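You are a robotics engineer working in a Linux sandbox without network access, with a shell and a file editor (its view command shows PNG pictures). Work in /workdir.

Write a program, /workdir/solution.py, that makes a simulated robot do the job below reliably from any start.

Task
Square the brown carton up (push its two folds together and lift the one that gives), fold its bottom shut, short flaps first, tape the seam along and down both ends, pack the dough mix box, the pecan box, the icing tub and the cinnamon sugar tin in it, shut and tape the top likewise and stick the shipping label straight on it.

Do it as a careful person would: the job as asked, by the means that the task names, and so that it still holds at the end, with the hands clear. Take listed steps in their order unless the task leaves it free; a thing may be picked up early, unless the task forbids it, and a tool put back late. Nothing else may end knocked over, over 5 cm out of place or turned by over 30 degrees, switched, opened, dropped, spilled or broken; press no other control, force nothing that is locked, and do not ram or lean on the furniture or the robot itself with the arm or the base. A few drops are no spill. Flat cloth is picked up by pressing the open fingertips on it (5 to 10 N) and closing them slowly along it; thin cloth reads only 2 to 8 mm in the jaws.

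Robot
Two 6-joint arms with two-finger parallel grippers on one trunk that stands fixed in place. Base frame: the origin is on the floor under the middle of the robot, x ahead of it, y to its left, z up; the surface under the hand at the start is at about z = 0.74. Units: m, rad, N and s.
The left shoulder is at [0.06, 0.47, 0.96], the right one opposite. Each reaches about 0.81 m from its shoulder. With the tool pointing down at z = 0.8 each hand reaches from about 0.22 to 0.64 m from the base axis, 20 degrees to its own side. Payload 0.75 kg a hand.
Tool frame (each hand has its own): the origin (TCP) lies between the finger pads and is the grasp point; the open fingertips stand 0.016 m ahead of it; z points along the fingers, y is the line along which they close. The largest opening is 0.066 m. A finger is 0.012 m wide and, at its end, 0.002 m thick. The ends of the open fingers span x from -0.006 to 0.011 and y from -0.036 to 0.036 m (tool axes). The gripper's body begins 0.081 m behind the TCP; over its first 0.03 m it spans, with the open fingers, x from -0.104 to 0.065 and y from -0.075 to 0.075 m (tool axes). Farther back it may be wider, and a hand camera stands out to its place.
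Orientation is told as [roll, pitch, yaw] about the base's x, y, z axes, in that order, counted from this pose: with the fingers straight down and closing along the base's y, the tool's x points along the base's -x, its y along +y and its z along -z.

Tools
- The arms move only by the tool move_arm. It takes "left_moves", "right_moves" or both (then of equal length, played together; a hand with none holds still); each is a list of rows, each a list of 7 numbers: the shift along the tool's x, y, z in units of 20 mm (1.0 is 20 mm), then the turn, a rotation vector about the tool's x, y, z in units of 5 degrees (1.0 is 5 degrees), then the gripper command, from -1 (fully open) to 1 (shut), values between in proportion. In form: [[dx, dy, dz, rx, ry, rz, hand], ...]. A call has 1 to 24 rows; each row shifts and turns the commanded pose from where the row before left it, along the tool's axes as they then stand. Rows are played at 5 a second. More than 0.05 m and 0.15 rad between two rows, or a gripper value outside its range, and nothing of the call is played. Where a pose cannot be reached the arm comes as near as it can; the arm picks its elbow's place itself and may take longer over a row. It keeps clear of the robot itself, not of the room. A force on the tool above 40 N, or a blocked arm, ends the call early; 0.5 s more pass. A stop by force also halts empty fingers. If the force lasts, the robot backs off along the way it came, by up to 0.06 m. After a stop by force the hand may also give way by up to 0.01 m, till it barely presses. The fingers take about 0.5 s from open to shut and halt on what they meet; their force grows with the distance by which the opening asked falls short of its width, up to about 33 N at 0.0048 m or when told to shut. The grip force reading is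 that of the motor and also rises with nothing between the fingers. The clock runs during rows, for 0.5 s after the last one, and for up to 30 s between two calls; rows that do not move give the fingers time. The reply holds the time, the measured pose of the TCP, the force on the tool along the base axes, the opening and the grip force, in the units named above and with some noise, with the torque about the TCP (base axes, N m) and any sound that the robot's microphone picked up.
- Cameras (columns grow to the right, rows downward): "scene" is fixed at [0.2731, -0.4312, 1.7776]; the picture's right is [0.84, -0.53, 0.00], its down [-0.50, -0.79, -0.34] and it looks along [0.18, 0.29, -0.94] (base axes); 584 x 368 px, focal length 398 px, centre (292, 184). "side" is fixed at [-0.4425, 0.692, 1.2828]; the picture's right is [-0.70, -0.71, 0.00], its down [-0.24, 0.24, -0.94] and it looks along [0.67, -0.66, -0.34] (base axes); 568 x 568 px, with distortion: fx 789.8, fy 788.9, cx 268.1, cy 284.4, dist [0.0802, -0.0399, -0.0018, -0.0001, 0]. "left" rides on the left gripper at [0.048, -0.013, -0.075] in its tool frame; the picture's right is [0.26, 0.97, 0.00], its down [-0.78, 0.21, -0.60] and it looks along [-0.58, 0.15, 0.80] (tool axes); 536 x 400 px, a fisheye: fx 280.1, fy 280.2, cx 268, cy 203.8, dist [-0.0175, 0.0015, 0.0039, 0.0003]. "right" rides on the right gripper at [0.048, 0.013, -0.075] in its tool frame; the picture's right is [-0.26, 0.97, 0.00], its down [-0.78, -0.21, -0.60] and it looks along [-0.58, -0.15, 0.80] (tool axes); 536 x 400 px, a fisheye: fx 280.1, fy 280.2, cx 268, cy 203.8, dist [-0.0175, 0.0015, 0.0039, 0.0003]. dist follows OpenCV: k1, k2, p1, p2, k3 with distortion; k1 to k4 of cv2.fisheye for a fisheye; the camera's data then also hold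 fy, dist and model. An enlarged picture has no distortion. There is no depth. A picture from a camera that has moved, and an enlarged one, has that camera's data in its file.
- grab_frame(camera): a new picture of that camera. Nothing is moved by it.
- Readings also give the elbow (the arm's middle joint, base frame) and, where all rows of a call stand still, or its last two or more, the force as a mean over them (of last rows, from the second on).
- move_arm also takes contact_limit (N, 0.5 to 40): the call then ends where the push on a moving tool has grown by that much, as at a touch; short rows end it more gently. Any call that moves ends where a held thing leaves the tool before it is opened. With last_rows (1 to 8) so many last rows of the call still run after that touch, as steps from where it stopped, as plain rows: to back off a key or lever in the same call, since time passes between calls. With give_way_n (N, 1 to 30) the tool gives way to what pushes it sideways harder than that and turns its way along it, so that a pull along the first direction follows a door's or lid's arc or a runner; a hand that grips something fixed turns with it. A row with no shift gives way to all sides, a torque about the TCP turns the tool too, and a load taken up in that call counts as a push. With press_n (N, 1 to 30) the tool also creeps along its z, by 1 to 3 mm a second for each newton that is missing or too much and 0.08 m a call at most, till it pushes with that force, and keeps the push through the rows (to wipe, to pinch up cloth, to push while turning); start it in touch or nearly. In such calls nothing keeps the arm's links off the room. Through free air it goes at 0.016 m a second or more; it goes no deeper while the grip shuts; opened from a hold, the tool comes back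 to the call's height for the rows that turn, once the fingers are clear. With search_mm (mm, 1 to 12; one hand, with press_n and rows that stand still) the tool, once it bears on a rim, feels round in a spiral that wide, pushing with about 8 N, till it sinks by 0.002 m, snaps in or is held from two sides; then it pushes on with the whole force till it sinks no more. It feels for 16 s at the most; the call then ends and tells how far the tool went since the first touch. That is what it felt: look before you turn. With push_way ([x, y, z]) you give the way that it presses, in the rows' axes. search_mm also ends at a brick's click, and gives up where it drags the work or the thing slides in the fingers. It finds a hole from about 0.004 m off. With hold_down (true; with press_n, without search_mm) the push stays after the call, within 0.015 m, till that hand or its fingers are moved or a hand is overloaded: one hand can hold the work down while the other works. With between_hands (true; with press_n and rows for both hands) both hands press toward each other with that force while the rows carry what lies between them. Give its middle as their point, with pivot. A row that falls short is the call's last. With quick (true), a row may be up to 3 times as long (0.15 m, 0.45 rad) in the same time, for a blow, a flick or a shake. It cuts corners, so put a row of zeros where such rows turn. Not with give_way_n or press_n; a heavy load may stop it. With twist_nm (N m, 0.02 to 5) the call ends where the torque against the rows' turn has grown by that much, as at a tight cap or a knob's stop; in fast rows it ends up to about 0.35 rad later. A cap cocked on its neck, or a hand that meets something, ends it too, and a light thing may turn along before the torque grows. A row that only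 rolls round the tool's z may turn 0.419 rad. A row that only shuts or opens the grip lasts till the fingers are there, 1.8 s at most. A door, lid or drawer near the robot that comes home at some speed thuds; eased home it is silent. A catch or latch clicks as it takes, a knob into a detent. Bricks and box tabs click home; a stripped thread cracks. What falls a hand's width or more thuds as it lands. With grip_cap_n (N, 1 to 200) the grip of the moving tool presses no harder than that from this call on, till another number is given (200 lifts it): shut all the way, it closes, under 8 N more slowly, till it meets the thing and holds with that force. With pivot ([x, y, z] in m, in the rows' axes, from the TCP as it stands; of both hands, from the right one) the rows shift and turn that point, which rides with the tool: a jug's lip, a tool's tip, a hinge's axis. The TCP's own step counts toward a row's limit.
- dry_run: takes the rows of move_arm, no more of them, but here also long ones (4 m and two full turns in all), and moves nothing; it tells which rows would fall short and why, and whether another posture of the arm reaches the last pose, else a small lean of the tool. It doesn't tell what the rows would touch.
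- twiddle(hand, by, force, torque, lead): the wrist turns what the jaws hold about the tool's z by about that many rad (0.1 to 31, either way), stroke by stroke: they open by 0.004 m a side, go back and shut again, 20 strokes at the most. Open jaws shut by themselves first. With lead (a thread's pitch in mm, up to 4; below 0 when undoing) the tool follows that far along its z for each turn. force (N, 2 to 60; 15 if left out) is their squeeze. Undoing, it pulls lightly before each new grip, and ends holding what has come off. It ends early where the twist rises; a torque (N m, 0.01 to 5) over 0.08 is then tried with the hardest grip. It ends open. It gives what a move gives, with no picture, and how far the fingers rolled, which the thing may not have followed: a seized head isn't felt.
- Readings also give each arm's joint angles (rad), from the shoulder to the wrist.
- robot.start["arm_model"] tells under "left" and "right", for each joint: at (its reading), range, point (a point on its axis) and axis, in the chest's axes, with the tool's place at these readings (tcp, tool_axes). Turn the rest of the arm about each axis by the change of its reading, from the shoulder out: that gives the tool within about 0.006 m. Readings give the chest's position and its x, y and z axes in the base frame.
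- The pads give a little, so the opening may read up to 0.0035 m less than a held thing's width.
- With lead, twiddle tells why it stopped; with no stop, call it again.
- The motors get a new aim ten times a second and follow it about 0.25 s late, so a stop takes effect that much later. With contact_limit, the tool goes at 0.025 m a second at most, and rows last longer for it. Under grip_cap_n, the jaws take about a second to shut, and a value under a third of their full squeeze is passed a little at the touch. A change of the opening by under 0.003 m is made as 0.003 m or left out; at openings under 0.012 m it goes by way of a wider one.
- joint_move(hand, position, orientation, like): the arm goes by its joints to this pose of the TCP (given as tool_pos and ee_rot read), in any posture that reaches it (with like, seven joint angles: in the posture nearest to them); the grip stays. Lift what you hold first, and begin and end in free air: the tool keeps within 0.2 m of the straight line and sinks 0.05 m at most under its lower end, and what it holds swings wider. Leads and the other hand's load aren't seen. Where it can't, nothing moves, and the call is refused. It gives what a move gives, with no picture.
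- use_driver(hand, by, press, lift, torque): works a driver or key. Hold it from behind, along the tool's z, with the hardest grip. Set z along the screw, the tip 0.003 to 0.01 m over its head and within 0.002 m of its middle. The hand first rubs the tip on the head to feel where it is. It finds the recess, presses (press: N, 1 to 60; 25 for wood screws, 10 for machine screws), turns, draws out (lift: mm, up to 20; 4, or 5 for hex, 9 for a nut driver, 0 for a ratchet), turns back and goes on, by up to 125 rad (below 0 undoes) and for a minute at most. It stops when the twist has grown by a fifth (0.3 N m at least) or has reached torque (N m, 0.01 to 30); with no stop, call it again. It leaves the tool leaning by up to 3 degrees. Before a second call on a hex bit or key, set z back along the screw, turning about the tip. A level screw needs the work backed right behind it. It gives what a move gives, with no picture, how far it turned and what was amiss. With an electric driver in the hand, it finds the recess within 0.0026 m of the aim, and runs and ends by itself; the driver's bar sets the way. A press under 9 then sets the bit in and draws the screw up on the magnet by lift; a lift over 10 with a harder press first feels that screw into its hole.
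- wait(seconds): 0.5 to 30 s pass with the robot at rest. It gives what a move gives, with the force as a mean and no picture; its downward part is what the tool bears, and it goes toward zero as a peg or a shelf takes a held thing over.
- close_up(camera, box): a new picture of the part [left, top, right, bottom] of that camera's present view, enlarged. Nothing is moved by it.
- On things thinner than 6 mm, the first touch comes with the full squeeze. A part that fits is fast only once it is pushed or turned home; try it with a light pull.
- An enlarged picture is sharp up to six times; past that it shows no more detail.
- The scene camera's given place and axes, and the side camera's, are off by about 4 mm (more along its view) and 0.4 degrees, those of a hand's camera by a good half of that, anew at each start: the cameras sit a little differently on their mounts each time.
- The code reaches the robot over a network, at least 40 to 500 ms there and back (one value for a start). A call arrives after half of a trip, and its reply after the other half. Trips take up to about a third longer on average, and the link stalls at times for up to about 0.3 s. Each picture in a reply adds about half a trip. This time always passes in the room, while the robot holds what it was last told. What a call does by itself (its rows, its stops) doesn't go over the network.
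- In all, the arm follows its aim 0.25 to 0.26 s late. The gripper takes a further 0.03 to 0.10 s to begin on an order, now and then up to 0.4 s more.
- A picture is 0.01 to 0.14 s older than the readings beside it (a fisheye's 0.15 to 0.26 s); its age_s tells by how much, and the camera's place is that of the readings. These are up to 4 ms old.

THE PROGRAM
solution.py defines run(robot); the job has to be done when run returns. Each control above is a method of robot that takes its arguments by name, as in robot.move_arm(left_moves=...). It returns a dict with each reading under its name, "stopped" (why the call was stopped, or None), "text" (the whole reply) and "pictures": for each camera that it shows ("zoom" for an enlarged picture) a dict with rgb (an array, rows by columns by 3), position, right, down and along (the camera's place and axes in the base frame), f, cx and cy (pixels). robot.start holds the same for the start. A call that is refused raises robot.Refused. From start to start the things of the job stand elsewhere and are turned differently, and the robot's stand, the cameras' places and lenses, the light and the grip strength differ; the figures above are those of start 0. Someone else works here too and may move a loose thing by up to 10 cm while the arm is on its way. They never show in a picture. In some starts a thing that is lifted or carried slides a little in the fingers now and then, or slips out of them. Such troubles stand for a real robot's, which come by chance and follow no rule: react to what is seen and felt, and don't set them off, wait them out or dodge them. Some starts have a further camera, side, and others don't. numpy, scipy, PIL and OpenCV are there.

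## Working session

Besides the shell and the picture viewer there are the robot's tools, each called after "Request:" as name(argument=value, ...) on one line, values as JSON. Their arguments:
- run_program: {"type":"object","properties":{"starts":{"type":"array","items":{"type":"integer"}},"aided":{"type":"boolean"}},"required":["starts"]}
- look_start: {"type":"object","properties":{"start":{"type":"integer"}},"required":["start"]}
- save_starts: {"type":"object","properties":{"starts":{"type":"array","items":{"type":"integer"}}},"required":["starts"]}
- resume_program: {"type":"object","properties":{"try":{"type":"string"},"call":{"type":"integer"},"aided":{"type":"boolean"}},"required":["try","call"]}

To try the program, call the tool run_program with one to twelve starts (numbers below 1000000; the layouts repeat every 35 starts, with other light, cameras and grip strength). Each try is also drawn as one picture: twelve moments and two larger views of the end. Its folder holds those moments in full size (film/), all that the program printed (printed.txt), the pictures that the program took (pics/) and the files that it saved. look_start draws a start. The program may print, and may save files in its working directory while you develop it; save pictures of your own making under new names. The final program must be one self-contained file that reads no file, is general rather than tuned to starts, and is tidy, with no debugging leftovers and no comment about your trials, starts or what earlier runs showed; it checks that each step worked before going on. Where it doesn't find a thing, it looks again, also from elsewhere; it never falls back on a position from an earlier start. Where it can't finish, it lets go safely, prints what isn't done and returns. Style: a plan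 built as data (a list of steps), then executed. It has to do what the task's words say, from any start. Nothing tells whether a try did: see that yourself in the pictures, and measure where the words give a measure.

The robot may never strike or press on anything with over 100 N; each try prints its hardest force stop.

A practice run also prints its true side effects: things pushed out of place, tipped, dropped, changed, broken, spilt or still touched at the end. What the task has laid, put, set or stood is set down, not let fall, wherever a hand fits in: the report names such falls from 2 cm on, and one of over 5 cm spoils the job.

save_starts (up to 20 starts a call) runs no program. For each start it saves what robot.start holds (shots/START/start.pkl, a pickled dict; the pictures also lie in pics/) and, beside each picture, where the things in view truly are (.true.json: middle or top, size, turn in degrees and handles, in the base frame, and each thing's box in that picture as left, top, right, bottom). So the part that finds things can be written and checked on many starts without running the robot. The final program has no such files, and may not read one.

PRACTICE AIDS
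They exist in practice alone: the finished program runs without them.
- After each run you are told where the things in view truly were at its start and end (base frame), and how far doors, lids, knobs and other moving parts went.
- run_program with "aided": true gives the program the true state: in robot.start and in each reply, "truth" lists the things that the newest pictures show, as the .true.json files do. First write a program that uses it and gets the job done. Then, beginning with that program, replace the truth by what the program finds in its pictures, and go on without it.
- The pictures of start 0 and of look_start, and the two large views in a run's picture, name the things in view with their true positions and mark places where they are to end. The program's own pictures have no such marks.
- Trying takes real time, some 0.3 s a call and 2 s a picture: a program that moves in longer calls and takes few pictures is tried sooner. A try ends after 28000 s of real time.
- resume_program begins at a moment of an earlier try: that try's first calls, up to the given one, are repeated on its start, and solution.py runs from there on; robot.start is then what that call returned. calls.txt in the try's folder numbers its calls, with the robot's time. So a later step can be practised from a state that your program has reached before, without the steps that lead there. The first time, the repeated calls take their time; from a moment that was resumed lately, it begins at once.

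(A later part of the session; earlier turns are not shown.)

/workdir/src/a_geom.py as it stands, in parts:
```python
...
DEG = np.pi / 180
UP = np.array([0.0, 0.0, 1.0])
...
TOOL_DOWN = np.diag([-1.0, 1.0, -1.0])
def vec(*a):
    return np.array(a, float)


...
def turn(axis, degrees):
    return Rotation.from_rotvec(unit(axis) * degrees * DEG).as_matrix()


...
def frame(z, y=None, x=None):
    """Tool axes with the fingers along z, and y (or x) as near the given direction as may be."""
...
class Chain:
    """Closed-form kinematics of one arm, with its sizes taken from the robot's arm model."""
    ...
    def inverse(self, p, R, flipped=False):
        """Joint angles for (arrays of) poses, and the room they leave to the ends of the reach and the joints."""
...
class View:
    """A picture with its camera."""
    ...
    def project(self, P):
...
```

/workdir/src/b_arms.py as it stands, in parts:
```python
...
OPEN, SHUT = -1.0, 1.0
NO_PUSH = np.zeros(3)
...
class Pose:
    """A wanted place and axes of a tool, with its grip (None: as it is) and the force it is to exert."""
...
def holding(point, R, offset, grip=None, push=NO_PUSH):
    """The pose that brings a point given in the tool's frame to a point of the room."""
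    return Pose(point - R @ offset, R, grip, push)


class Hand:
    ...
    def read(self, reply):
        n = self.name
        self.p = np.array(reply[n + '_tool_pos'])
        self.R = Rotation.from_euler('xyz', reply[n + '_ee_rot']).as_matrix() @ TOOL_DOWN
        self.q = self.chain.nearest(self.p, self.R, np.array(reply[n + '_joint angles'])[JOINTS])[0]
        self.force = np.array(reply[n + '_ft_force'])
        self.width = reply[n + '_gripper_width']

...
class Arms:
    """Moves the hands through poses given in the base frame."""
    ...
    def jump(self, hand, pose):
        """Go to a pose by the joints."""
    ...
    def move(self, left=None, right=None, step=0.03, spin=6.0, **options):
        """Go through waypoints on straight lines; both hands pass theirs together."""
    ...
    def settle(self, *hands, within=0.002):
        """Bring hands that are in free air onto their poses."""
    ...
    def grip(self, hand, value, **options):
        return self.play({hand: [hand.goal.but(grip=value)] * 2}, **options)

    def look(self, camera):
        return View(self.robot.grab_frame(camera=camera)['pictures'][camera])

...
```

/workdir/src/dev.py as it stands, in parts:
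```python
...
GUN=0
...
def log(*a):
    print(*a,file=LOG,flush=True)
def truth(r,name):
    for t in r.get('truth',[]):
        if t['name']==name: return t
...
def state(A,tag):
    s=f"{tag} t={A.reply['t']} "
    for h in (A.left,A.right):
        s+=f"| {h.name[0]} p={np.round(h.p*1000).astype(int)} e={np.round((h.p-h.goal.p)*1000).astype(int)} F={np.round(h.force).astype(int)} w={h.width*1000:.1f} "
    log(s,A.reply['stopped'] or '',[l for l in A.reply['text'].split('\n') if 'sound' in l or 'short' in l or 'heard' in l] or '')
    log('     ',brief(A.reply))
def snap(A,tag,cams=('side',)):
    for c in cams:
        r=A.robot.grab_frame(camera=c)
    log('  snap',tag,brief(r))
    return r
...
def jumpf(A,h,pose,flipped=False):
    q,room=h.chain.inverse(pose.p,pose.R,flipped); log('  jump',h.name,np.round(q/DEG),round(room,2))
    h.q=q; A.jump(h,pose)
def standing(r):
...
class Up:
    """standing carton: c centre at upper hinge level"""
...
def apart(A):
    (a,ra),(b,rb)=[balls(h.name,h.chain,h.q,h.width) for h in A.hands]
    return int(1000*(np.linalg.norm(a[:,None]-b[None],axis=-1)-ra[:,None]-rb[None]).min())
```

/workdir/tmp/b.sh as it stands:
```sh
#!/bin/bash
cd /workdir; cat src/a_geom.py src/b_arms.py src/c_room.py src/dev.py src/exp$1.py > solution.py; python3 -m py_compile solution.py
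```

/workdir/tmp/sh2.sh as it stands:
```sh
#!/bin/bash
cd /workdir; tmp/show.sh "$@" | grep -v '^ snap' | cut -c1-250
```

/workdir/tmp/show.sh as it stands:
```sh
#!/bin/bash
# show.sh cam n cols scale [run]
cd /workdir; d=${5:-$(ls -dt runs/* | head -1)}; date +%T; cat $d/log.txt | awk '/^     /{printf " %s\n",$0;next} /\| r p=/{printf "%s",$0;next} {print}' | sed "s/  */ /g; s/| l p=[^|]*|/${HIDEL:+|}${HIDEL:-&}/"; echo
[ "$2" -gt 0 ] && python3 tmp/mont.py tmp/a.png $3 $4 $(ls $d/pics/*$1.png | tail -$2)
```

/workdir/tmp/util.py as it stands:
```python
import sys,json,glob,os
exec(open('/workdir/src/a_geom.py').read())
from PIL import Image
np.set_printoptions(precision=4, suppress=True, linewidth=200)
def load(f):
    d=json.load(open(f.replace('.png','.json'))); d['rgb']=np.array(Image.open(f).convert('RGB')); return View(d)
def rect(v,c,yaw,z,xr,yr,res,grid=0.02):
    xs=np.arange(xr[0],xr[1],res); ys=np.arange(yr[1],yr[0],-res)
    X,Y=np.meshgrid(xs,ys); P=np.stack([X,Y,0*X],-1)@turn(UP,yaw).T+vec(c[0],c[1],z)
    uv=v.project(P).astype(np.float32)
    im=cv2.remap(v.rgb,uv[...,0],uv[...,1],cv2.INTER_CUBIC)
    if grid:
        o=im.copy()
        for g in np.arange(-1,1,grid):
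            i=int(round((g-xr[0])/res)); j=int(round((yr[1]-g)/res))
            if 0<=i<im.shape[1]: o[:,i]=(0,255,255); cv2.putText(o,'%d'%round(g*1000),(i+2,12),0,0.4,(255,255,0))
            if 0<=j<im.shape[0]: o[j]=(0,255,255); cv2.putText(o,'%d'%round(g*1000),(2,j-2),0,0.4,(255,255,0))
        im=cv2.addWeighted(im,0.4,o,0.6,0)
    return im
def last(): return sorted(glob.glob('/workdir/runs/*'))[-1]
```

View /workdir/tmp/a.png

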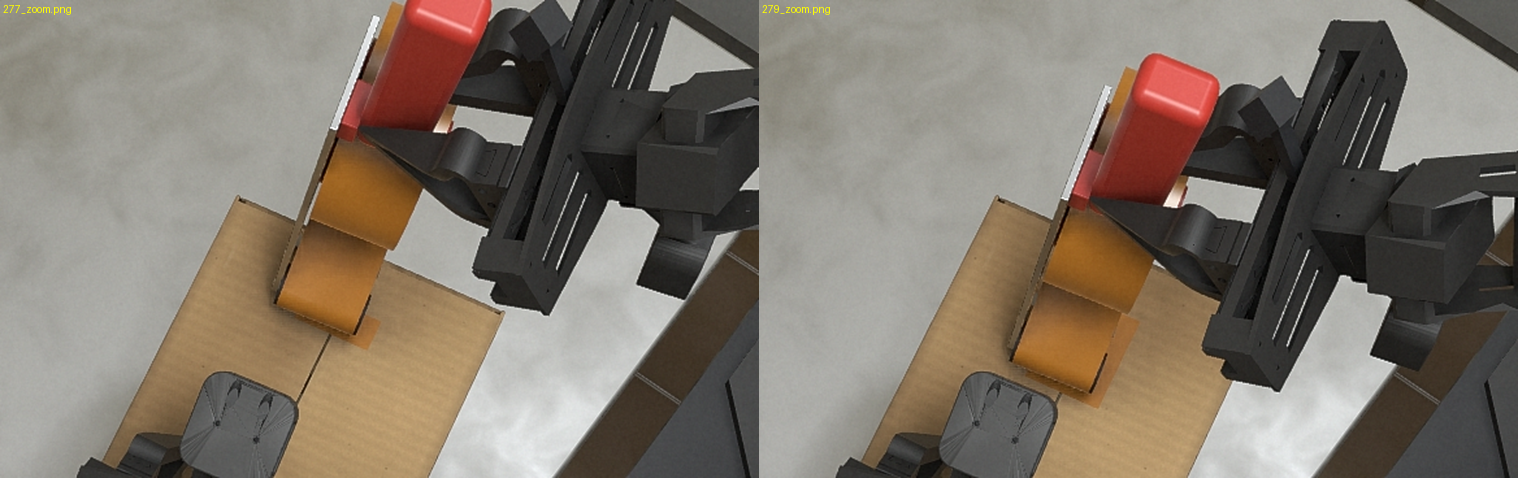

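```bash
cd /workdir && grep -n "24[0-9]\.[0-9] s" runs/044_start24/calls.txt | tr '\n' ' '; cat >> src/dev.py <<'E'
def heard(r): return [l[7:] for l in r['text'].split('\n') if l.startswith('heard')]
def gunpose(g,v):
    """axes and roller of the hanging gun from the truth's yaw and tilt"""
    t=(g['tilt']-90)*DEG; u=np.cross(UP,v); h=turn(UP,g['yaw'])@vec(1,0,0)
    return t/DEG, np.degrees(np.arcsin(np.clip(np.sin(t)*(h@u)/(h@v),-1,1))) if abs(h@v)>0.05 else np.nan
E
cat > src/exp24.py <<'E'
def run(robot):
    A=Arms(robot); L,R=A.left,A.right
    R.goal.grip=SHUT
    A.jump(R,R.goal)
    r=snap(A,'',('scene','side')); S=View(r['pictures']['side']); T=A.look('scene')
    c,u,v=standing(r); B=Up(c,u,v)
    def hold(a,h,T=50):
        z=-UP*np.cos(T*DEG)-u*np.sin(T*DEG)
        return holding(c+a*u+h*UP,frame(z,x=u),vec(0.002,0,0.016),OPEN)
    A.jump(L,hold(0.04,0.01)); A.move(left=hold(0.04,-0.028),step=0.008)
    def see(t,P=None,cam=None):
        r=A.reply; b=r['truth']
        if cam:
            V=T if cam=='scene' else S; hf=60 if cam=='scene' else 120
            b=robot.close_up(camera=cam,box=list(np.r_[V.project(P)-hf,V.project(P)+hf]))['truth']
        g=truth({'truth':b},'red tape gun'); o=''
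        if g: d=np.array(g['centre'])-c; o='gun uvz %d %d %d yaw %d tilt %d'%(d@u*1000,d@v*1000,d[2]*1000,g['yaw'],g['tilt'])
        k=truth({'truth':b},'brown carton')
        log(t,'e',np.round(np.array([u,v,UP])@(R.p-R.goal.p)*1000),'F',np.round(np.array([u,v,UP])@R.force),heard(r),r['stopped'] or ('REACH' if 'out of reach' in r['text'] else ''),o,k and k['centre'],[x['now'] for x in b if 'k bottom' in x['name'] or 'front bottom' in x['name']])
    hp=vec(-0.182,0.034,0); th=36
    hR=frame(vec(np.sin(th*DEG),0,-np.cos(th*DEG)),x=vec(-1,0,0))
    def hang(P,phi,push=NO_PUSH):
        zg=-v; G=frame(zg,x=turn(zg,-phi)@(-UP))
        return Pose(P+G@hp-0.003*v,G@hR,SHUT,push)
    P0=c-(0.124+0.012)*u-0.055*UP
    A.move(right=hang(P0-0.02*u,-5),step=0.008); see('near',P0,'scene')
    for f in (0,4,8,12):
        A.move(right=hang(P0,-5,f*u),step=0.008); see('push %d'%f)
    for h in (0.015,0.03,0.045,0.055):
        A.move(right=hang(P0+h*UP,-5,12*u),step=0.008); see('up %g'%h)
    K=c-0.124*u+0.002*UP
    for a in (30,60,90):
        n=-u*np.cos(a*DEG)+UP*np.sin(a*DEG)
        A.move(right=hang(K+0.012*n,-8,-12*n),step=0.008); see('corner %d'%a)
    for a in (0.02,0.04,0.06,0.08):
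        A.move(right=hang(K+0.012*UP+a*u,-10,-12*UP),step=0.008); see('along %g'%a)
    see('x',K,'scene')
    A.move(left=[hold(0.04,0.03),hold(0.2,0.1)]); see('left off',c,'side')
    A.jump(L,Pose(vec(0.3,0.4,1.05),TOOL_DOWN))
    for a,phi in ((0.12,-20),(0.16,-30),(0.2,-40),(0.248,-45)):
        A.move(right=hang(K+0.012*UP+a*u,phi,-10*UP),step=0.008); see('along %g'%a)
    see('x',c,'scene'); see('x',c,'side')
E
tmp/b.sh 24
```

```text
224:224 241.0 s joint_move 225:225 244.7 s move_arm 226:226 244.8 s close_up 227:227 246.8 s move_arm 228:228 246.8 s close_up 229:229 247.8 s move_arm 230:230 247.9 s close_up 231:231 249.3 s move_arm 232:232 249.3 s close_up 
```

Request:
resume_program(try="044_start24", call=226, aided=true)

```text
start 24: the program ran to its end; ended at 279 s after 33 calls; force stops 0; side effects: tape gun is still touched; picture: runs/045_start24/film.png
truly, at the start (base frame, m): brown carton middle [0.382, -0.01, 0.742], turned -92.0 degrees; dough mix box middle [0.395, 0.377, 0.779], turned -72.0 degrees; brown carton inside top [0.332, -0.008, 0.828], turned -92.0 degrees; pecan box middle [0.33, 0.262, 0.771], turned -72.0 degrees; icing tub middle [0.302, 0.378, 0.774], turned -75.0 degrees; cinnamon sugar tin middle [0.424, 0.265, 0.78], turned -75.0 degrees; shipping label middle [0.524, 0.175, 0.815], turned -99.0 degrees; brown carton left wall middle [0.383, 0.026, 0.749], turned to 2.0 degrees (shut 90.0, open 0.0); brown carton left bottom flap middle [0.288, 0.029, 0.749], turned to 0.0 degrees (shut 90.0, open 0.0); brown carton front bottom flap middle [0.283, -0.006, 0.742], turned to 0.0 degrees (shut 90.0, open 0.0); packing board middle [0.361, 0.323, 0.742], turned -75.0 degrees; brown carton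 back wall middle [0.375, -0.179, 0.752], turned to 178.0 degrees (shut 90.0, open 0.0); brown carton back bottom flap middle [0.277, -0.176, 0.752], turned to 0.0 degrees (shut 90.0, open 0.0); brown carton left top flap middle [0.478, 0.022, 0.749], turned to 0.0 degrees (shut 90.0, open 0.0); brown carton front top flap middle [0.481, -0.013, 0.742], turned to 0.0 degrees (shut 90.0, open 0.0); brown carton back top flap middle [0.474, -0.183, 0.752], turned to 0.0 degrees (shut 90.0, open 0.0)
truly, at the end (base frame, m): brown carton middle [0.272, -0.201, 0.881], turned -78.0 degrees; dough mix box middle [0.395, 0.377, 0.779], turned -72.0 degrees; brown carton inside top [0.357, -0.183, 0.931], turned -78.0 degrees; pecan box middle [0.33, 0.262, 0.771], turned -72.0 degrees; icing tub middle [0.302, 0.378, 0.774], turned -75.0 degrees; cinnamon sugar tin middle [0.424, 0.265, 0.78], turned -75.0 degrees; shipping label middle [0.524, 0.175, 0.815], turned -99.0 degrees; red tape gun middle [0.306, 0.008, 1.079], turned -77.0 degrees; brown carton left bottom flap middle [0.341, -0.107, 0.933], turned to 90.0 degrees (shut 90.0, open 0.0); brown carton left wall middle [0.333, -0.064, 0.881], turned to 89.8 degrees (shut 90.0, open 0.0); brown carton front bottom flap middle [0.314, -0.192, 0.937], turned to 90.2 degrees (shut 90.0, open 0.0); brown carton back bottom flap middle [0.4, -0.175, 0.937], turned to 90.2 degrees (shut 90.0, open 0.0); packing board middle [0.361, 0.323, 0.742], turned -75.0 degrees; brown carton left top flap middle [0.333, -0.064, 0.787], turned to 0.0 degrees (shut 90.0, open 0.0); brown carton back wall middle [0.442, -0.166, 0.881], turned to 90.2 degrees (shut 90.0, open 0.0); brown carton right bottom flap middle [0.373, -0.261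, 0.933], turned to 90.0 degrees (shut 90.0, open 0.0)
truly, parts that move: brown carton left wall turns from 90 (shut) to 0 (open) degrees: 2 at the start, 2 to 89.8 on the way, 89.8 at the end; brown carton left bottom flap turns from 90 (shut) to 0 (open) degrees: 0 at the start, 0 to 90 on the way, 90 at the end; brown carton front bottom flap turns from 90 (shut) to 0 (open) degrees: 0 at the start, 0 to 90.3 on the way, 90.2 at the end; brown carton back wall turns from 90 (shut) to 0 (open) degrees: 178 at the start, 90.2 to 178 on the way, 90.2 at the end; brown carton back bottom flap turns from 90 (shut) to 0 (open) degrees: 0 at the start, 0 to 90.3 on the way, 90.2 at the end; brown carton left top flap turns from 90 (shut) to 0 (open) degrees: 0 at the start, 0 to 0 on the way, 0 at the end; brown carton front top flap turns from 90 (shut) to 0 (open) degrees: 0 at the start, -0.2 to 0 on the way, 0 at the end; brown carton back top flap turns from 90 (shut) to 0 (open) degrees: 0 at the start, 0 to 1.8 on the way, 1.7 at the end
```

```bash
cd /workdir && HIDEL=' ' tmp/sh2.sh zoom 5 3 0.8; tail -1 $(ls -dt runs/* | head -1)/calls.txt
```

```text
15:05:22
near e [-3. -2. -6.] F [ -4. -6. -10.] [] gun uvz -189 -3 87 yaw -74 tilt 90 [0.272, -0.201, 0.881] [90.3, 90.3]
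push 0 e [-2. -2. -6.] F [-5. -6. -9.] [] gun uvz -168 -3 87 yaw -73 tilt 90 [0.272, -0.201, 0.881] [90.3, 90.3]
push 4 e [ 2. -2. -5.] F [-7. -6. -9.] [] gun uvz -165 -3 88 yaw -74 tilt 90 [0.272, -0.201, 0.881] [90.3, 90.3]
push 8 e [ 7. -4. -5.] F [-5. -3. -6.] [] gun uvz -161 -4 89 yaw -73 tilt 90 [0.272, -0.201, 0.881] [90.3, 90.3]
push 12 e [10. -4. -5.] F [-7. -3. -4.] [] gun uvz -159 -4 89 yaw -72 tilt 90 [0.272, -0.201, 0.881] [90.3, 90.3]
up 0.015 e [13. -6. -8.] F [ -4. 2. -10.] ['rip'] gun uvz -156 -6 102 yaw -73 tilt 90 [0.272, -0.201, 0.881] [90.3, 90.3]
up 0.03 e [ 14. -6. -10.] F [ -3. 2. -12.] [] gun uvz -156 -5 115 yaw -73 tilt 90 [0.272, -0.201, 0.881] [90.3, 90.3]
up 0.045 e [15. -5. -9.] F [ -4. 1. -11.] [] gun uvz -156 -5 131 yaw -72 tilt 90 [0.272, -0.201, 0.881] [90.3, 90.3]
up 0.055 e [ 15. -5. -10.] F [ -4. 2. -12.] ['rip'] gun uvz -156 -5 141 yaw -72 tilt 90 [0.272, -0.201, 0.881] [90.3, 90.3]
corner 30 e [11. -6. -9.] F [-9. -5. -9.] [] gun uvz -149 -5 151 yaw -72 tilt 90 [0.272, -0.201, 0.881] [90.3, 90.3]
corner 60 e [ 8. -4. -10.] F [ -5. -6. -10.] [] gun uvz -147 -5 155 yaw -73 tilt 90 [0.272, -0.201, 0.881] [90.3, 90.3]
corner 90 e [ 1. -1. -10.] F [ -4. -7. -10.] [] gun uvz -149 -3 155 yaw -76 tilt 90 [0.272, -0.201, 0.881] [90.3, 90.3]
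along 0.02 e [-9. 0. -8.] F [-8. -5. -7.] ['rip'] gun uvz -134 -1 159 yaw -76 tilt 90 [0.272, -0.201, 0.881] [90.3, 90.3]
along 0.04 e [-2. -1. -5.] F [-5. -4. -4.] ['rip'] gun uvz -104 -1 163 yaw -72 tilt 91 [0.272, -0.201, 0.881] [90.3, 90.3]
along 0.06 e [-3. -1. -4.] F [-6. -4. -3.] ['rip'] gun uvz -85 -1 163 yaw -72 tilt 91 [0.272, -0.201, 0.881] [90.3, 90.3]
along 0.08 e [-2. -1. -4.] F [-6. -5. -4.] ['rip'] gun uvz -64 -2 163 yaw -72 tilt 91 [0.272, -0.201, 0.881] [90.3, 90.3]
x e [-2. -1. -4.] F [-6. -5. -4.] ['rip'] gun uvz -64 -2 163 yaw -72 tilt 91 [0.272, -0.201, 0.881] [90.3, 90.3]
left off e [-2. -1. -4.] F [-5. -3. -2.] [] gun uvz -63 -2 163 yaw -72 tilt 91 [0.272, -0.201, 0.881] [90.3, 90.3]
along 0.12 e [-0. -2. -7.] F [-9. -5. -4.] ['rip'] gun uvz 4 -4 163 yaw -74 tilt 90 [0.272, -0.201, 0.881] [90.3, 90.2]
along 0.16 e [-0. -2. -8.] F [-12. -5. -6.] ['rip'] gun uvz 70 -4 159 yaw -76 tilt 90 [0.272, -0.201, 0.881] [90.2, 90.2]
along 0.2 e [ 0. -2. -11.] F [-17. -5. -7.] [] gun uvz 136 -5 151 yaw -76 tilt 90 [0.272, -0.201, 0.881] [90.2, 90.2]
along 0.248 e [ 3. -3. -16.] F [-16. -6. -8.] ['snap'] gun uvz 197 -9 141 yaw -77 tilt 90 [0.272, -0.201, 0.881] [90.2, 90.2]
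x e [ 3. -3. -16.] F [-16. -6. -8.] ['snap'] gun uvz 197 -9 141 yaw -77 tilt 90 [0.272, -0.201, 0.881] [90.2, 90.2]
x e [ 3. -3. -16.] F [-16. -6. -8.] ['snap'] gun uvz 197 -9 141 yaw -77 tilt 90 [0.272, -0.201, 0.881] [90.2, 90.2]

259 278.9 s close_up
```

View /workdir/tmp/a.png

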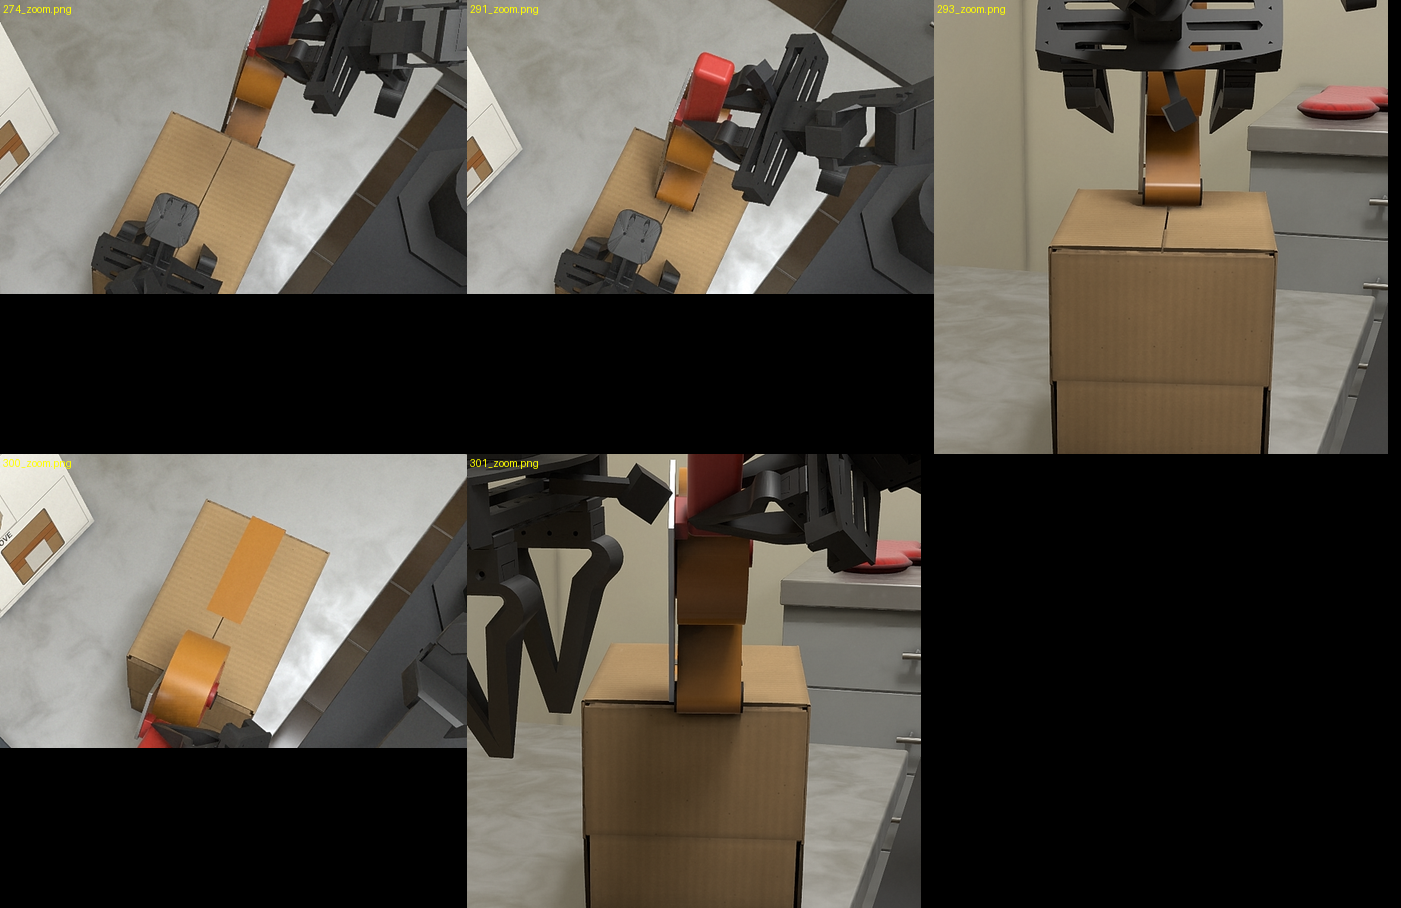

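```bash
cd /workdir
cat > tmp/t3.py <<'E'
exec(open('tmp/util.py').read()); exec(open('src/b_arms.py').read()); exec(open('src/c_room.py').read())
import pickle
st=pickle.load(open('shots/24/start.pkl','rb'))
C=Chain(st['arm_model']['right'],np.array(st['chest position']))
PH=np.arange(-75,36,5.)
def stroke(c,psi,th,rev,pe=-50):
    v=turn(UP,psi)@vec(1,0,0); u=np.cross(UP,v)
    hp=vec(-0.182,0.034,0); hR=frame(vec(np.sin(th*DEG),0,-np.cos(th*DEG)),x=vec(1 if rev else -1,0,0))
    pts=[(-0.156,-0.065,0,30),(-0.126,-0.065,0,30),(-0.126,-0.03,0,30),(-0.126,0,-5,30)]+[(a,0.008,-75,25) for a in np.linspace(-0.124,0.124,9)]+[(0.126,0,-75,pe),(0.126,-0.03,-75,pe),(0.126,-0.065,-75,pe),(0.156,-0.065,-75,pe+10)]
    G=np.array([frame(-v,x=turn(-v,-phi)@(-UP)) for phi in PH])
    best=(-9,)
    for f in (False,True):
        val=None; hist=[]
        for a,h,lo,hi in pts:
            q,room=C.inverse(c+a*u+h*UP+G@hp,G@hR,f)
            s=np.where((PH>=lo)&(PH<=hi),np.minimum(room,np.abs(q[:,4])-0.2),-9)
            if val is None: val=s; back=None
            else:
                ok=(np.abs(q[:,None]-pq[None]).max(-1)<0.6)&(np.abs(PH[:,None]-PH[None])<=10)
                m=np.where(ok,val[None],-9); back=m.argmax(1); val=np.minimum(s,m.max(1))
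            pq=q; hist.append((q,back))
        k=val.argmax()
        if val[k]>best[0]:
            tr=[];j=k
            for q,b in hist[::-1]:
                tr.append(np.r_[PH[j],q[j]/DEG]); j=b[j] if b is not None else j
            best=(val[k],f,np.round(tr[::-1]))
    return best
if __name__=='__main__':
  for rev,th in ((0,35),(1,35),(1,45)):
    for psi in (10,20,30,40,50,60,75,90):
        s='rev%d th%d psi%4d: '%(rev,th,psi)
        for x in (0.38,0.45):
          for y in (-0.22,-0.18,-0.14,-0.1):
            s+=' %5.2f'%min(stroke(vec(x,y,z),psi,th,rev)[0] for z in (0.937,0.851))
          s+=' |'
        print(s)
E
python3 tmp/t3.py
```

```text
rev0 th35 psi  10:  -9.00 -0.32 -0.88 -1.45 | -9.00 -9.00 -1.10 -1.65 |
rev0 th35 psi  20:  -9.00 -9.00 -9.00 -0.76 | -9.00 -9.00 -9.00 -9.00 |
rev0 th35 psi  30:  -9.00 -9.00 -9.00 -9.00 | -9.00 -9.00 -9.00 -9.00 |
rev0 th35 psi  40:  -9.00 -9.00 -9.00 -9.00 | -9.00 -9.00 -9.00 -9.00 |
rev0 th35 psi  50:  -9.00 -9.00 -9.00 -9.00 | -9.00 -9.00 -9.00 -9.00 |
rev0 th35 psi  60:  -9.00 -9.00 -9.00 -9.00 | -9.00 -9.00 -9.00 -9.00 |
rev0 th35 psi  75:  -9.00 -9.00 -9.00 -9.00 | -9.00 -9.00 -9.00 -9.00 |
rev0 th35 psi  90:  -9.00 -9.00 -9.00 -9.00 | -9.00 -9.00 -9.00 -9.00 |
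rev1 th35 psi  10:  -9.00 -0.32 -0.88 -1.45 |  0.00 -9.00 -1.10 -1.65 |
rev1 th35 psi  20:   0.05  0.03 -0.19 -0.76 |  0.04  0.04 -0.34 -0.90 |
rev1 th35 psi  30:   0.05  0.04  0.03 -0.02 |  0.04  0.05  0.06 -0.10 |
rev1 th35 psi  40:   0.04  0.04  0.04  0.05 |  0.01  0.04  0.07  0.09 |
rev1 th35 psi  50:   0.02  0.01  0.03  0.04 | -0.03 -0.02  0.03  0.08 |
rev1 th35 psi  60:  -9.00 -0.03 -0.03  0.02 | -9.00 -9.00 -0.06 -0.03 |
rev1 th35 psi  75:  -9.00 -9.00 -9.00 -9.00 | -9.00 -9.00 -9.00 -9.00 |
rev1 th35 psi  90:  -9.00 -9.00 -9.00 -9.00 | -9.00 -9.00 -9.00 -9.00 |
rev1 th45 psi  10:  -0.23 -0.78 -1.34 -1.91 | -0.49 -1.03 -1.58 -2.13 |
rev1 th45 psi  20:   0.32 -0.11 -0.68 -1.24 |  0.26 -0.29 -0.84 -1.40 |
rev1 th45 psi  30:   0.32  0.31  0.05 -0.51 |  0.32  0.34 -0.05 -0.61 |
rev1 th45 psi  40:   0.31  0.32  0.32  0.27 |  0.31  0.34  0.36  0.23 |
rev1 th45 psi  50:   0.30  0.31  0.31  0.34 |  0.27  0.29  0.33  0.37 |
rev1 th45 psi  60:   0.27  0.27  0.28  0.31 |  0.21  0.23  0.28  0.33 |
rev1 th45 psi  75:   0.02  0.09  0.19  0.22 |  0.01 -0.00  0.01 -0.13 |
rev1 th45 psi  90:  -9.00 -9.00 -9.00 -0.01 | -9.00 -9.00 -9.00 -9.00 |
```

```bash
cd /workdir
cat tmp/dump.py | head -30; cat tmp/lay.py
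```

```text
import json,glob,pickle,sys
def things(s):
    T={}
    for f in glob.glob(f'shots/{s}/pics/*.true.json'):
        for t in json.load(open(f))['things']:
            T[t['name']]=t
    return T
if __name__=='__main__':
    for s in [1,2]:
        for k,t in things(s).items():
            t=dict(t); t.pop('box',None); print(t)
        print()
    for s in range(35):
        T=things(s)
        d=pickle.load(open(f'shots/{s}/start.pkl','rb'))
        o=f'{s} '
        for n in ['brown carton','tape gun','label feeder','packing board']:
            if n in T: o+=f"{n[:6]} {T[n]['centre']} {T[n]['yaw']} | "
        print(o, T['brown carton']['size'] if 'brown carton' in T else None, list(d['pictures'].keys()))
exec(open('tmp/util.py').read()); exec(open('tmp/dump.py').read().split('if __name__')[0])
S=300
def px(p): return (int((0.55-p[1])*S),int((0.8-p[0])*S))
def box(im,c,sz,yaw,col,t=-1):
    R=turn(UP,yaw); pts=[px(vec(*c[:2],0)+R@vec(a*sz[0]/2,b*sz[1]/2,0)) for a,b in((1,1),(1,-1),(-1,-1),(-1,1))]
    if t<0: cv2.fillPoly(im,[np.array(pts)],col)
    else: cv2.polylines(im,[np.array(pts)],True,col,t)
ims=[]
for s in range(35):
    T=things(s); im=np.full((int(0.7*S),int(1.35*S),3),240,np.uint8)
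    for sy in (0.47,-0.47): cv2.circle(im,px((0.06,sy)),int(0.606*S),(180,180,180))
    cv2.line(im,px((0.17,1)),px((0.17,-1)),(0,0,0))
    t=T.get('brown carton')
    o=f'{s:2d} '
    if t:
        c=np.array(t['centre']); u=turn(UP,t['yaw'])@vec(-1,0,0)
        box(im,c-0.085*u,(0.41,0.281),t['yaw'],(190,150,90)); 
        Aa=c+0.12*u; C=c-0.29*u
        o+=f"A {Aa[:2].round(2)} dL {np.hypot(Aa[0]-.06,Aa[1]-.47):.2f} C {C[:2].round(2)} dR {np.hypot(C[0]-.06,C[1]+.47):.2f} yaw {t['yaw']+90:4.0f}"
    for n,col in (('packing board',(120,150,190)),('label feeder',(40,40,40)),('dough mix box',(230,200,0)),('pecan box',(0,150,0)),('icing tub',(0,0,255)),('cinnamon sugar tin',(200,0,0)),('tape gun',(255,100,0)),('shipping label',(255,255,255))):
        if n in T: box(im,T[n]['centre'],T[n]['size'],T[n]['yaw'],col)
    cv2.putText(im,str(s),(4,16),0,0.6,(0,0,0),2); im[:,-1]=0; im[-1]=0
    ims.append(im); print(o)
ims.append(0*im)
Image.fromarray(np.vstack([np.hstack(ims[i:i+4]) for i in range(0,36,4)])).save('tmp/lay.png')
```

View /workdir/tmp/lay.png

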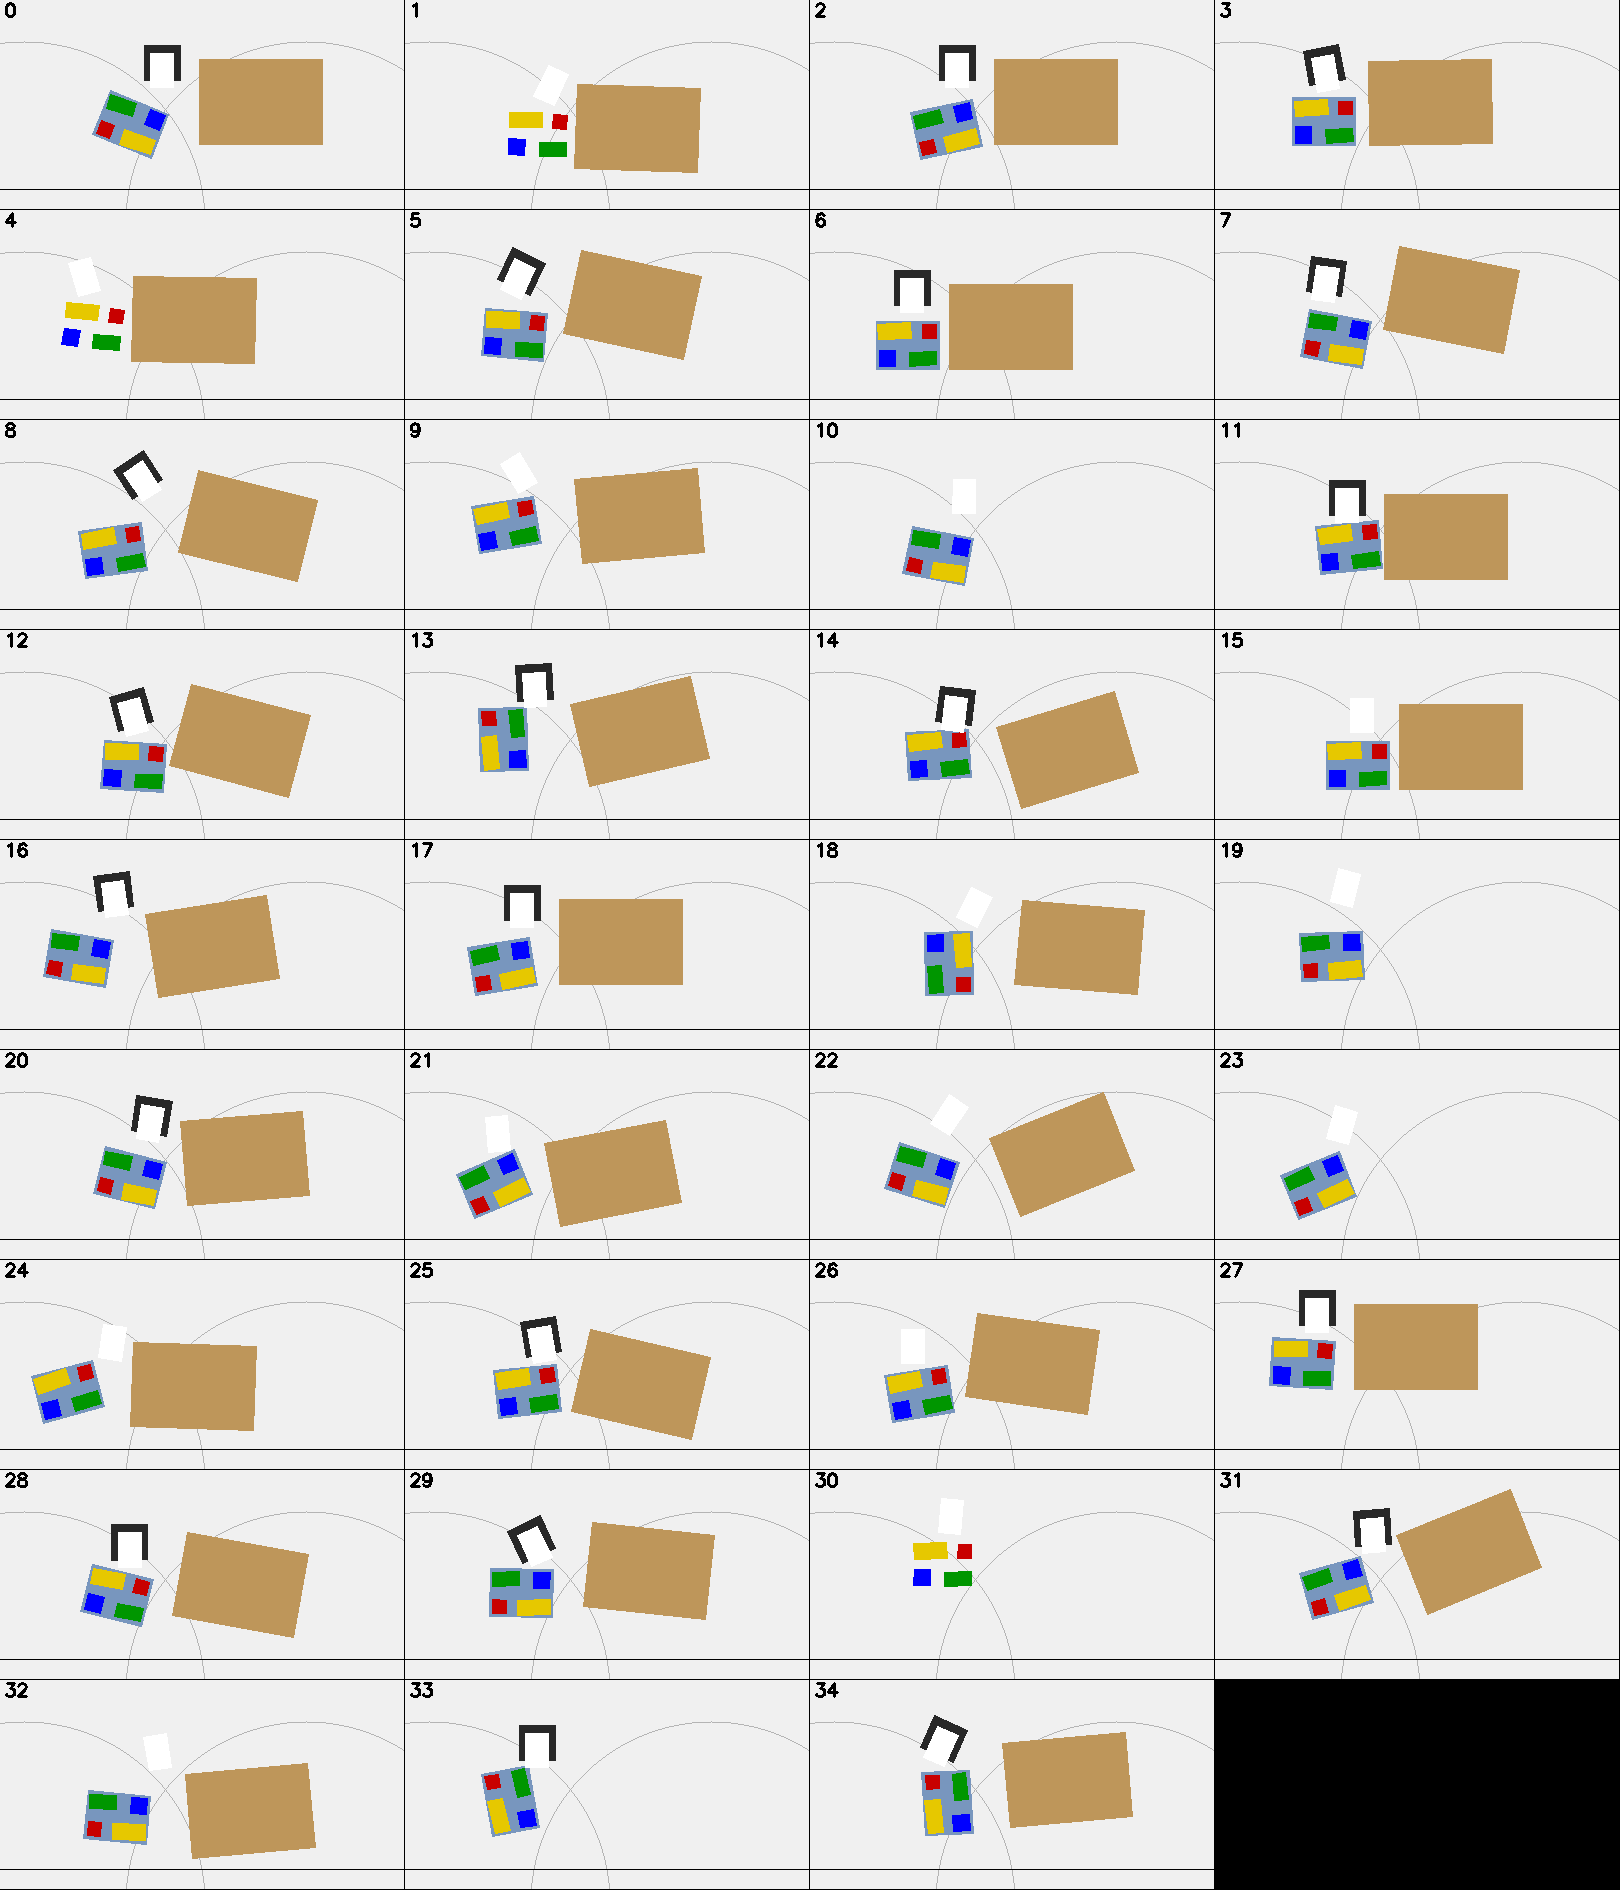

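```bash
cd /workdir
cat > src/exp25.py <<'E'
def run(robot):
    global GUN; GUN=1
    A=Arms(robot); L,R=A.left,A.right
    A.jump(L,L.goal); A.jump(R,R.goal)
    r=snap(A,'',('scene','side')); S=View(r['pictures']['side'])
    c,u,v=standing(r)
    def see(t,P=None,half=160):
        P=c if P is None else P
        r=A.reply; a=robot.grab_frame(camera='scene')['truth']; b=robot.close_up(camera='side',box=list(np.r_[S.project(P)-half,S.project(P)+half]))['truth']
        A.reply=dict(r,truth=list({x['name']:x for x in a+b}.values())); state(A,t+' apart%d'%apart(A)); return A.reply
    def end(s,c,u,off,f=0,h=-0.04,T=55):
        z=-UP*np.cos(T*DEG)-s*u*np.sin(T*DEG)
        return holding(c+s*(0.124+off)*u+h*UP,frame(z,x=s*u),vec(0.002,0,0.016),OPEN,-s*u*f)
    A.grip(L,OPEN);A.grip(R,OPEN)
    jumpf(A,L,end(1,c,u,0.04,h=0.08)); jumpf(A,R,end(-1,c,u,0.04,h=0.08))
    A.move(left=end(1,c,u,0.02),right=end(-1,c,u,0.02)); A.settle(L,R)
    A.move(left=end(1,c,u,0,5),right=end(-1,c,u,0,5),step=0.008); see('squeeze')
    c1=vec(0.40,-0.16,c[2]); W=[(c+(c1-c)*k,turn(UP,33*k)@u) for k in np.linspace(0,1,8)]
    A.move(left=[end(1,a,b,0,5) for a,b in W],right=[end(-1,a,b,0,5) for a,b in W],step=0.01); see('turned')
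    c,u=W[-1]
    A.move(left=[end(1,c,u,0.03),end(1,c,u,0.06,h=0.12)],right=[end(-1,c,u,0.03),end(-1,c,u,0.05,h=0.12)]); r=see('off')
    c,u,v=standing(r); log(c,u)
    jumpf(A,R,Pose(vec(0.38,-0.52,0.97),TOOL_DOWN))
    r=robot.grab_frame(camera='right'); g=truth(r,'red tape gun'); log(g)
    gc=np.array(g['centre']); G=turn(UP,g['yaw']); th=38
    T=frame(-np.cos(th*DEG)*G[:,2]+np.sin(th*DEG)*G[:,0],x=G[:,0])
    p=gc+G@vec(-0.040,-0.017,0.0)
    for d in (-15,-10,0,10,15): log(d,R.chain.inverse(p,turn(UP,d)@T))
E
tmp/b.sh 25
```

```text
(no output)
```

Request:
resume_program(try="040_start24", call=200, aided=true)

```text
start 24: the program ran to its end; ended at 224 s after 20 calls; force stops 0; side effects: none; picture: runs/046_start24/film.png
truly, at the start (base frame, m): brown carton middle [0.382, -0.01, 0.742], turned -92.0 degrees; dough mix box middle [0.395, 0.377, 0.779], turned -72.0 degrees; brown carton inside top [0.332, -0.008, 0.828], turned -92.0 degrees; pecan box middle [0.33, 0.262, 0.771], turned -72.0 degrees; icing tub middle [0.302, 0.378, 0.774], turned -75.0 degrees; cinnamon sugar tin middle [0.424, 0.265, 0.78], turned -75.0 degrees; shipping label middle [0.524, 0.175, 0.815], turned -99.0 degrees; brown carton left wall middle [0.383, 0.026, 0.749], turned to 2.0 degrees (shut 90.0, open 0.0); brown carton left bottom flap middle [0.288, 0.029, 0.749], turned to 0.0 degrees (shut 90.0, open 0.0); brown carton front bottom flap middle [0.283, -0.006, 0.742], turned to 0.0 degrees (shut 90.0, open 0.0); packing board middle [0.361, 0.323, 0.742], turned -75.0 degrees; brown carton back wall middle [0.375, -0.179, 0.752], turned to 178.0 degrees (shut 90.0, open 0.0); brown carton back bottom flap middle [0.277, -0.176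, 0.752], turned to 0.0 degrees (shut 90.0, open 0.0); brown carton left top flap middle [0.478, 0.022, 0.749], turned to 0.0 degrees (shut 90.0, open 0.0); brown carton front top flap middle [0.481, -0.013, 0.742], turned to 0.0 degrees (shut 90.0, open 0.0); brown carton back top flap middle [0.474, -0.183, 0.752], turned to 0.0 degrees (shut 90.0, open 0.0)
truly, at the end (base frame, m): brown carton middle [0.263, -0.231, 0.881], turned -63.0 degrees; dough mix box middle [0.395, 0.377, 0.779], turned -72.0 degrees; brown carton inside top [0.34, -0.191, 0.931], turned -63.0 degrees; pecan box middle [0.33, 0.262, 0.771], turned -72.0 degrees; icing tub middle [0.302, 0.378, 0.774], turned -75.0 degrees; cinnamon sugar tin middle [0.424, 0.265, 0.78], turned -75.0 degrees; shipping label middle [0.524, 0.175, 0.815], turned -99.0 degrees; brown carton left wall middle [0.284, -0.083, 0.881], turned to 89.9 degrees (shut 90.0, open 0.0); brown carton left bottom flap middle [0.304, -0.121, 0.935], turned to 87.3 degrees (shut 90.0, open 0.0); brown carton left top flap middle [0.284, -0.083, 0.787], turned to 0.0 degrees (shut 90.0, open 0.0); brown carton back wall middle [0.417, -0.151, 0.881], turned to 90.1 degrees (shut 90.0, open 0.0); brown carton back bottom flap middle [0.387, -0.167, 0.964], turned to 50.9 degrees (shut 90.0, open 0.0); brown carton front bottom flap middle [0.292, -0.216, 0.965], turned to 49.6 degrees (shut 90.0, open 0.0); brown carton back top flap middle [0.416, -0.152, 0.783], turned to 0.9 degrees (shut 90.0, open 0.0); brown carton right bottom flap middle [0.376, -0.261, 0.935], turned to 87.4 degrees (shut 90.0, open 0.0); red tape gun middle [0.468, -0.492, 0.769], turned -6.0 degrees
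truly, parts that move: brown carton left wall turns from 90 (shut) to 0 (open) degrees: 2 at the start, 2 to 89.9 on the way, 89.9 at the end; brown carton left bottom flap turns from 90 (shut) to 0 (open) degrees: 0 at the start, 0 to 87.5 on the way, 87.3 at the end; brown carton front bottom flap turns from 90 (shut) to 0 (open) degrees: 0 at the start, 0 to 49.8 on the way, 49.6 at the end; brown carton back wall turns from 90 (shut) to 0 (open) degrees: 178 at the start, 90.1 to 178 on the way, 90.1 at the end; brown carton back bottom flap turns from 90 (shut) to 0 (open) degrees: 0 at the start, 0 to 52.4 on the way, 50.9 at the end; brown carton left top flap turns from 90 (shut) to 0 (open) degrees: 0 at the start, 0 to 0 on the way, 0 at the end; brown carton front top flap turns from 90 (shut) to 0 (open) degrees: 0 at the start, 0 to 0 on the way, 0 at the end; brown carton back top flap turns from 90 (shut) to 0 (open) degrees: 0 at the start, 0 to 1 on the way, 0.9 at the end
```

```bash
cd /workdir && tmp/sh2.sh zoom 3 3 0.6; tail -1 $(ls -dt runs/* | head -1)/calls.txt
```

```text
15:12:06
 jump left [ 55. 10. 100. 49. 25. -60.] 1.05
 jump right [ -7. 6. 106. 51. 92. -118.] 0.59
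squeeze apart250 t=217.7 | l p=[328 -48 902] e=[ 0 2 -6] F=[-7 16 4] w=65.9 | r p=[ 387 -319 909] e=[ 2 -3 1] F=[12 -7 -5] w=65.9 BOX[0.272, -0.203, 0.881] yaw-76.0 tilt90 Kbf=51.2 fbf=49.8 lbf=87.3 lw=89.9 rbf=87.4 rw=89.9
turned apart253 t=220.8 | l p=[317 -48 902] e=[0 0 0] F=[ 2 -3 -6] w=65.9 | r p=[ 454 -294 907] e=[0 0 0] F=[-9 -8 1] w=65.9 ["left hand out of reach, approached as far as the arm can: row 9 (row 9: the arm can't take that pose from this posture; sho
off apart241 t=221.8 | l p=[315 -48 902] e=[0 0 0] F=[ 3 -5 -6] w=65.9 | r p=[ 465 -278 911] e=[0 0 0] F=[-12 -4 1] w=65.9 ['left hand out of reach, approached as far as the arm can: row 1 (row 1: joint 4, 6 at its end (1 is at the shoulder); short b
[ 0.3393 -0.1894 0.937 ] [-0.4848 0.8746 0. ]
 jump right [ -9. -4. 112. 0. 72. -9.] 0.95
{'name': 'red tape gun', 'centre': [0.468, -0.492, 0.769], 'size': [0.307, 0.125, 0.058], 'yaw': -6.0, 'tilt': 0, 'foot_top_z': [0.74, 0.798], 'handles': [[0.373, -0.5, 0.769]]}
-15 (array([ 0.0371, 0.3907, 2.4723, -2.5058, 0.4194, -0.2684]), np.float64(0.5484978525648536))
-10 (array([-0.0033, 0.3865, 2.4852, -2.7065, 0.4092, -0.1836]), np.float64(0.34784504720877374))
0 (array([-0.0893, 0.3829, 2.4963, -3.1173, 0.401 , -0.0102]), np.float64(-0.06301311433469747))
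10 (array([-0.1758, 0.3858, 2.4875, 2.7542, 0.4075, 0.1634]), np.float64(0.30012747869667544))
15 (array([-0.2168, 0.3896, 2.4757, 2.5524, 0.4166, 0.2487]), np.float64(0.5018891124908951))

220 224.3 s grab_frame
```

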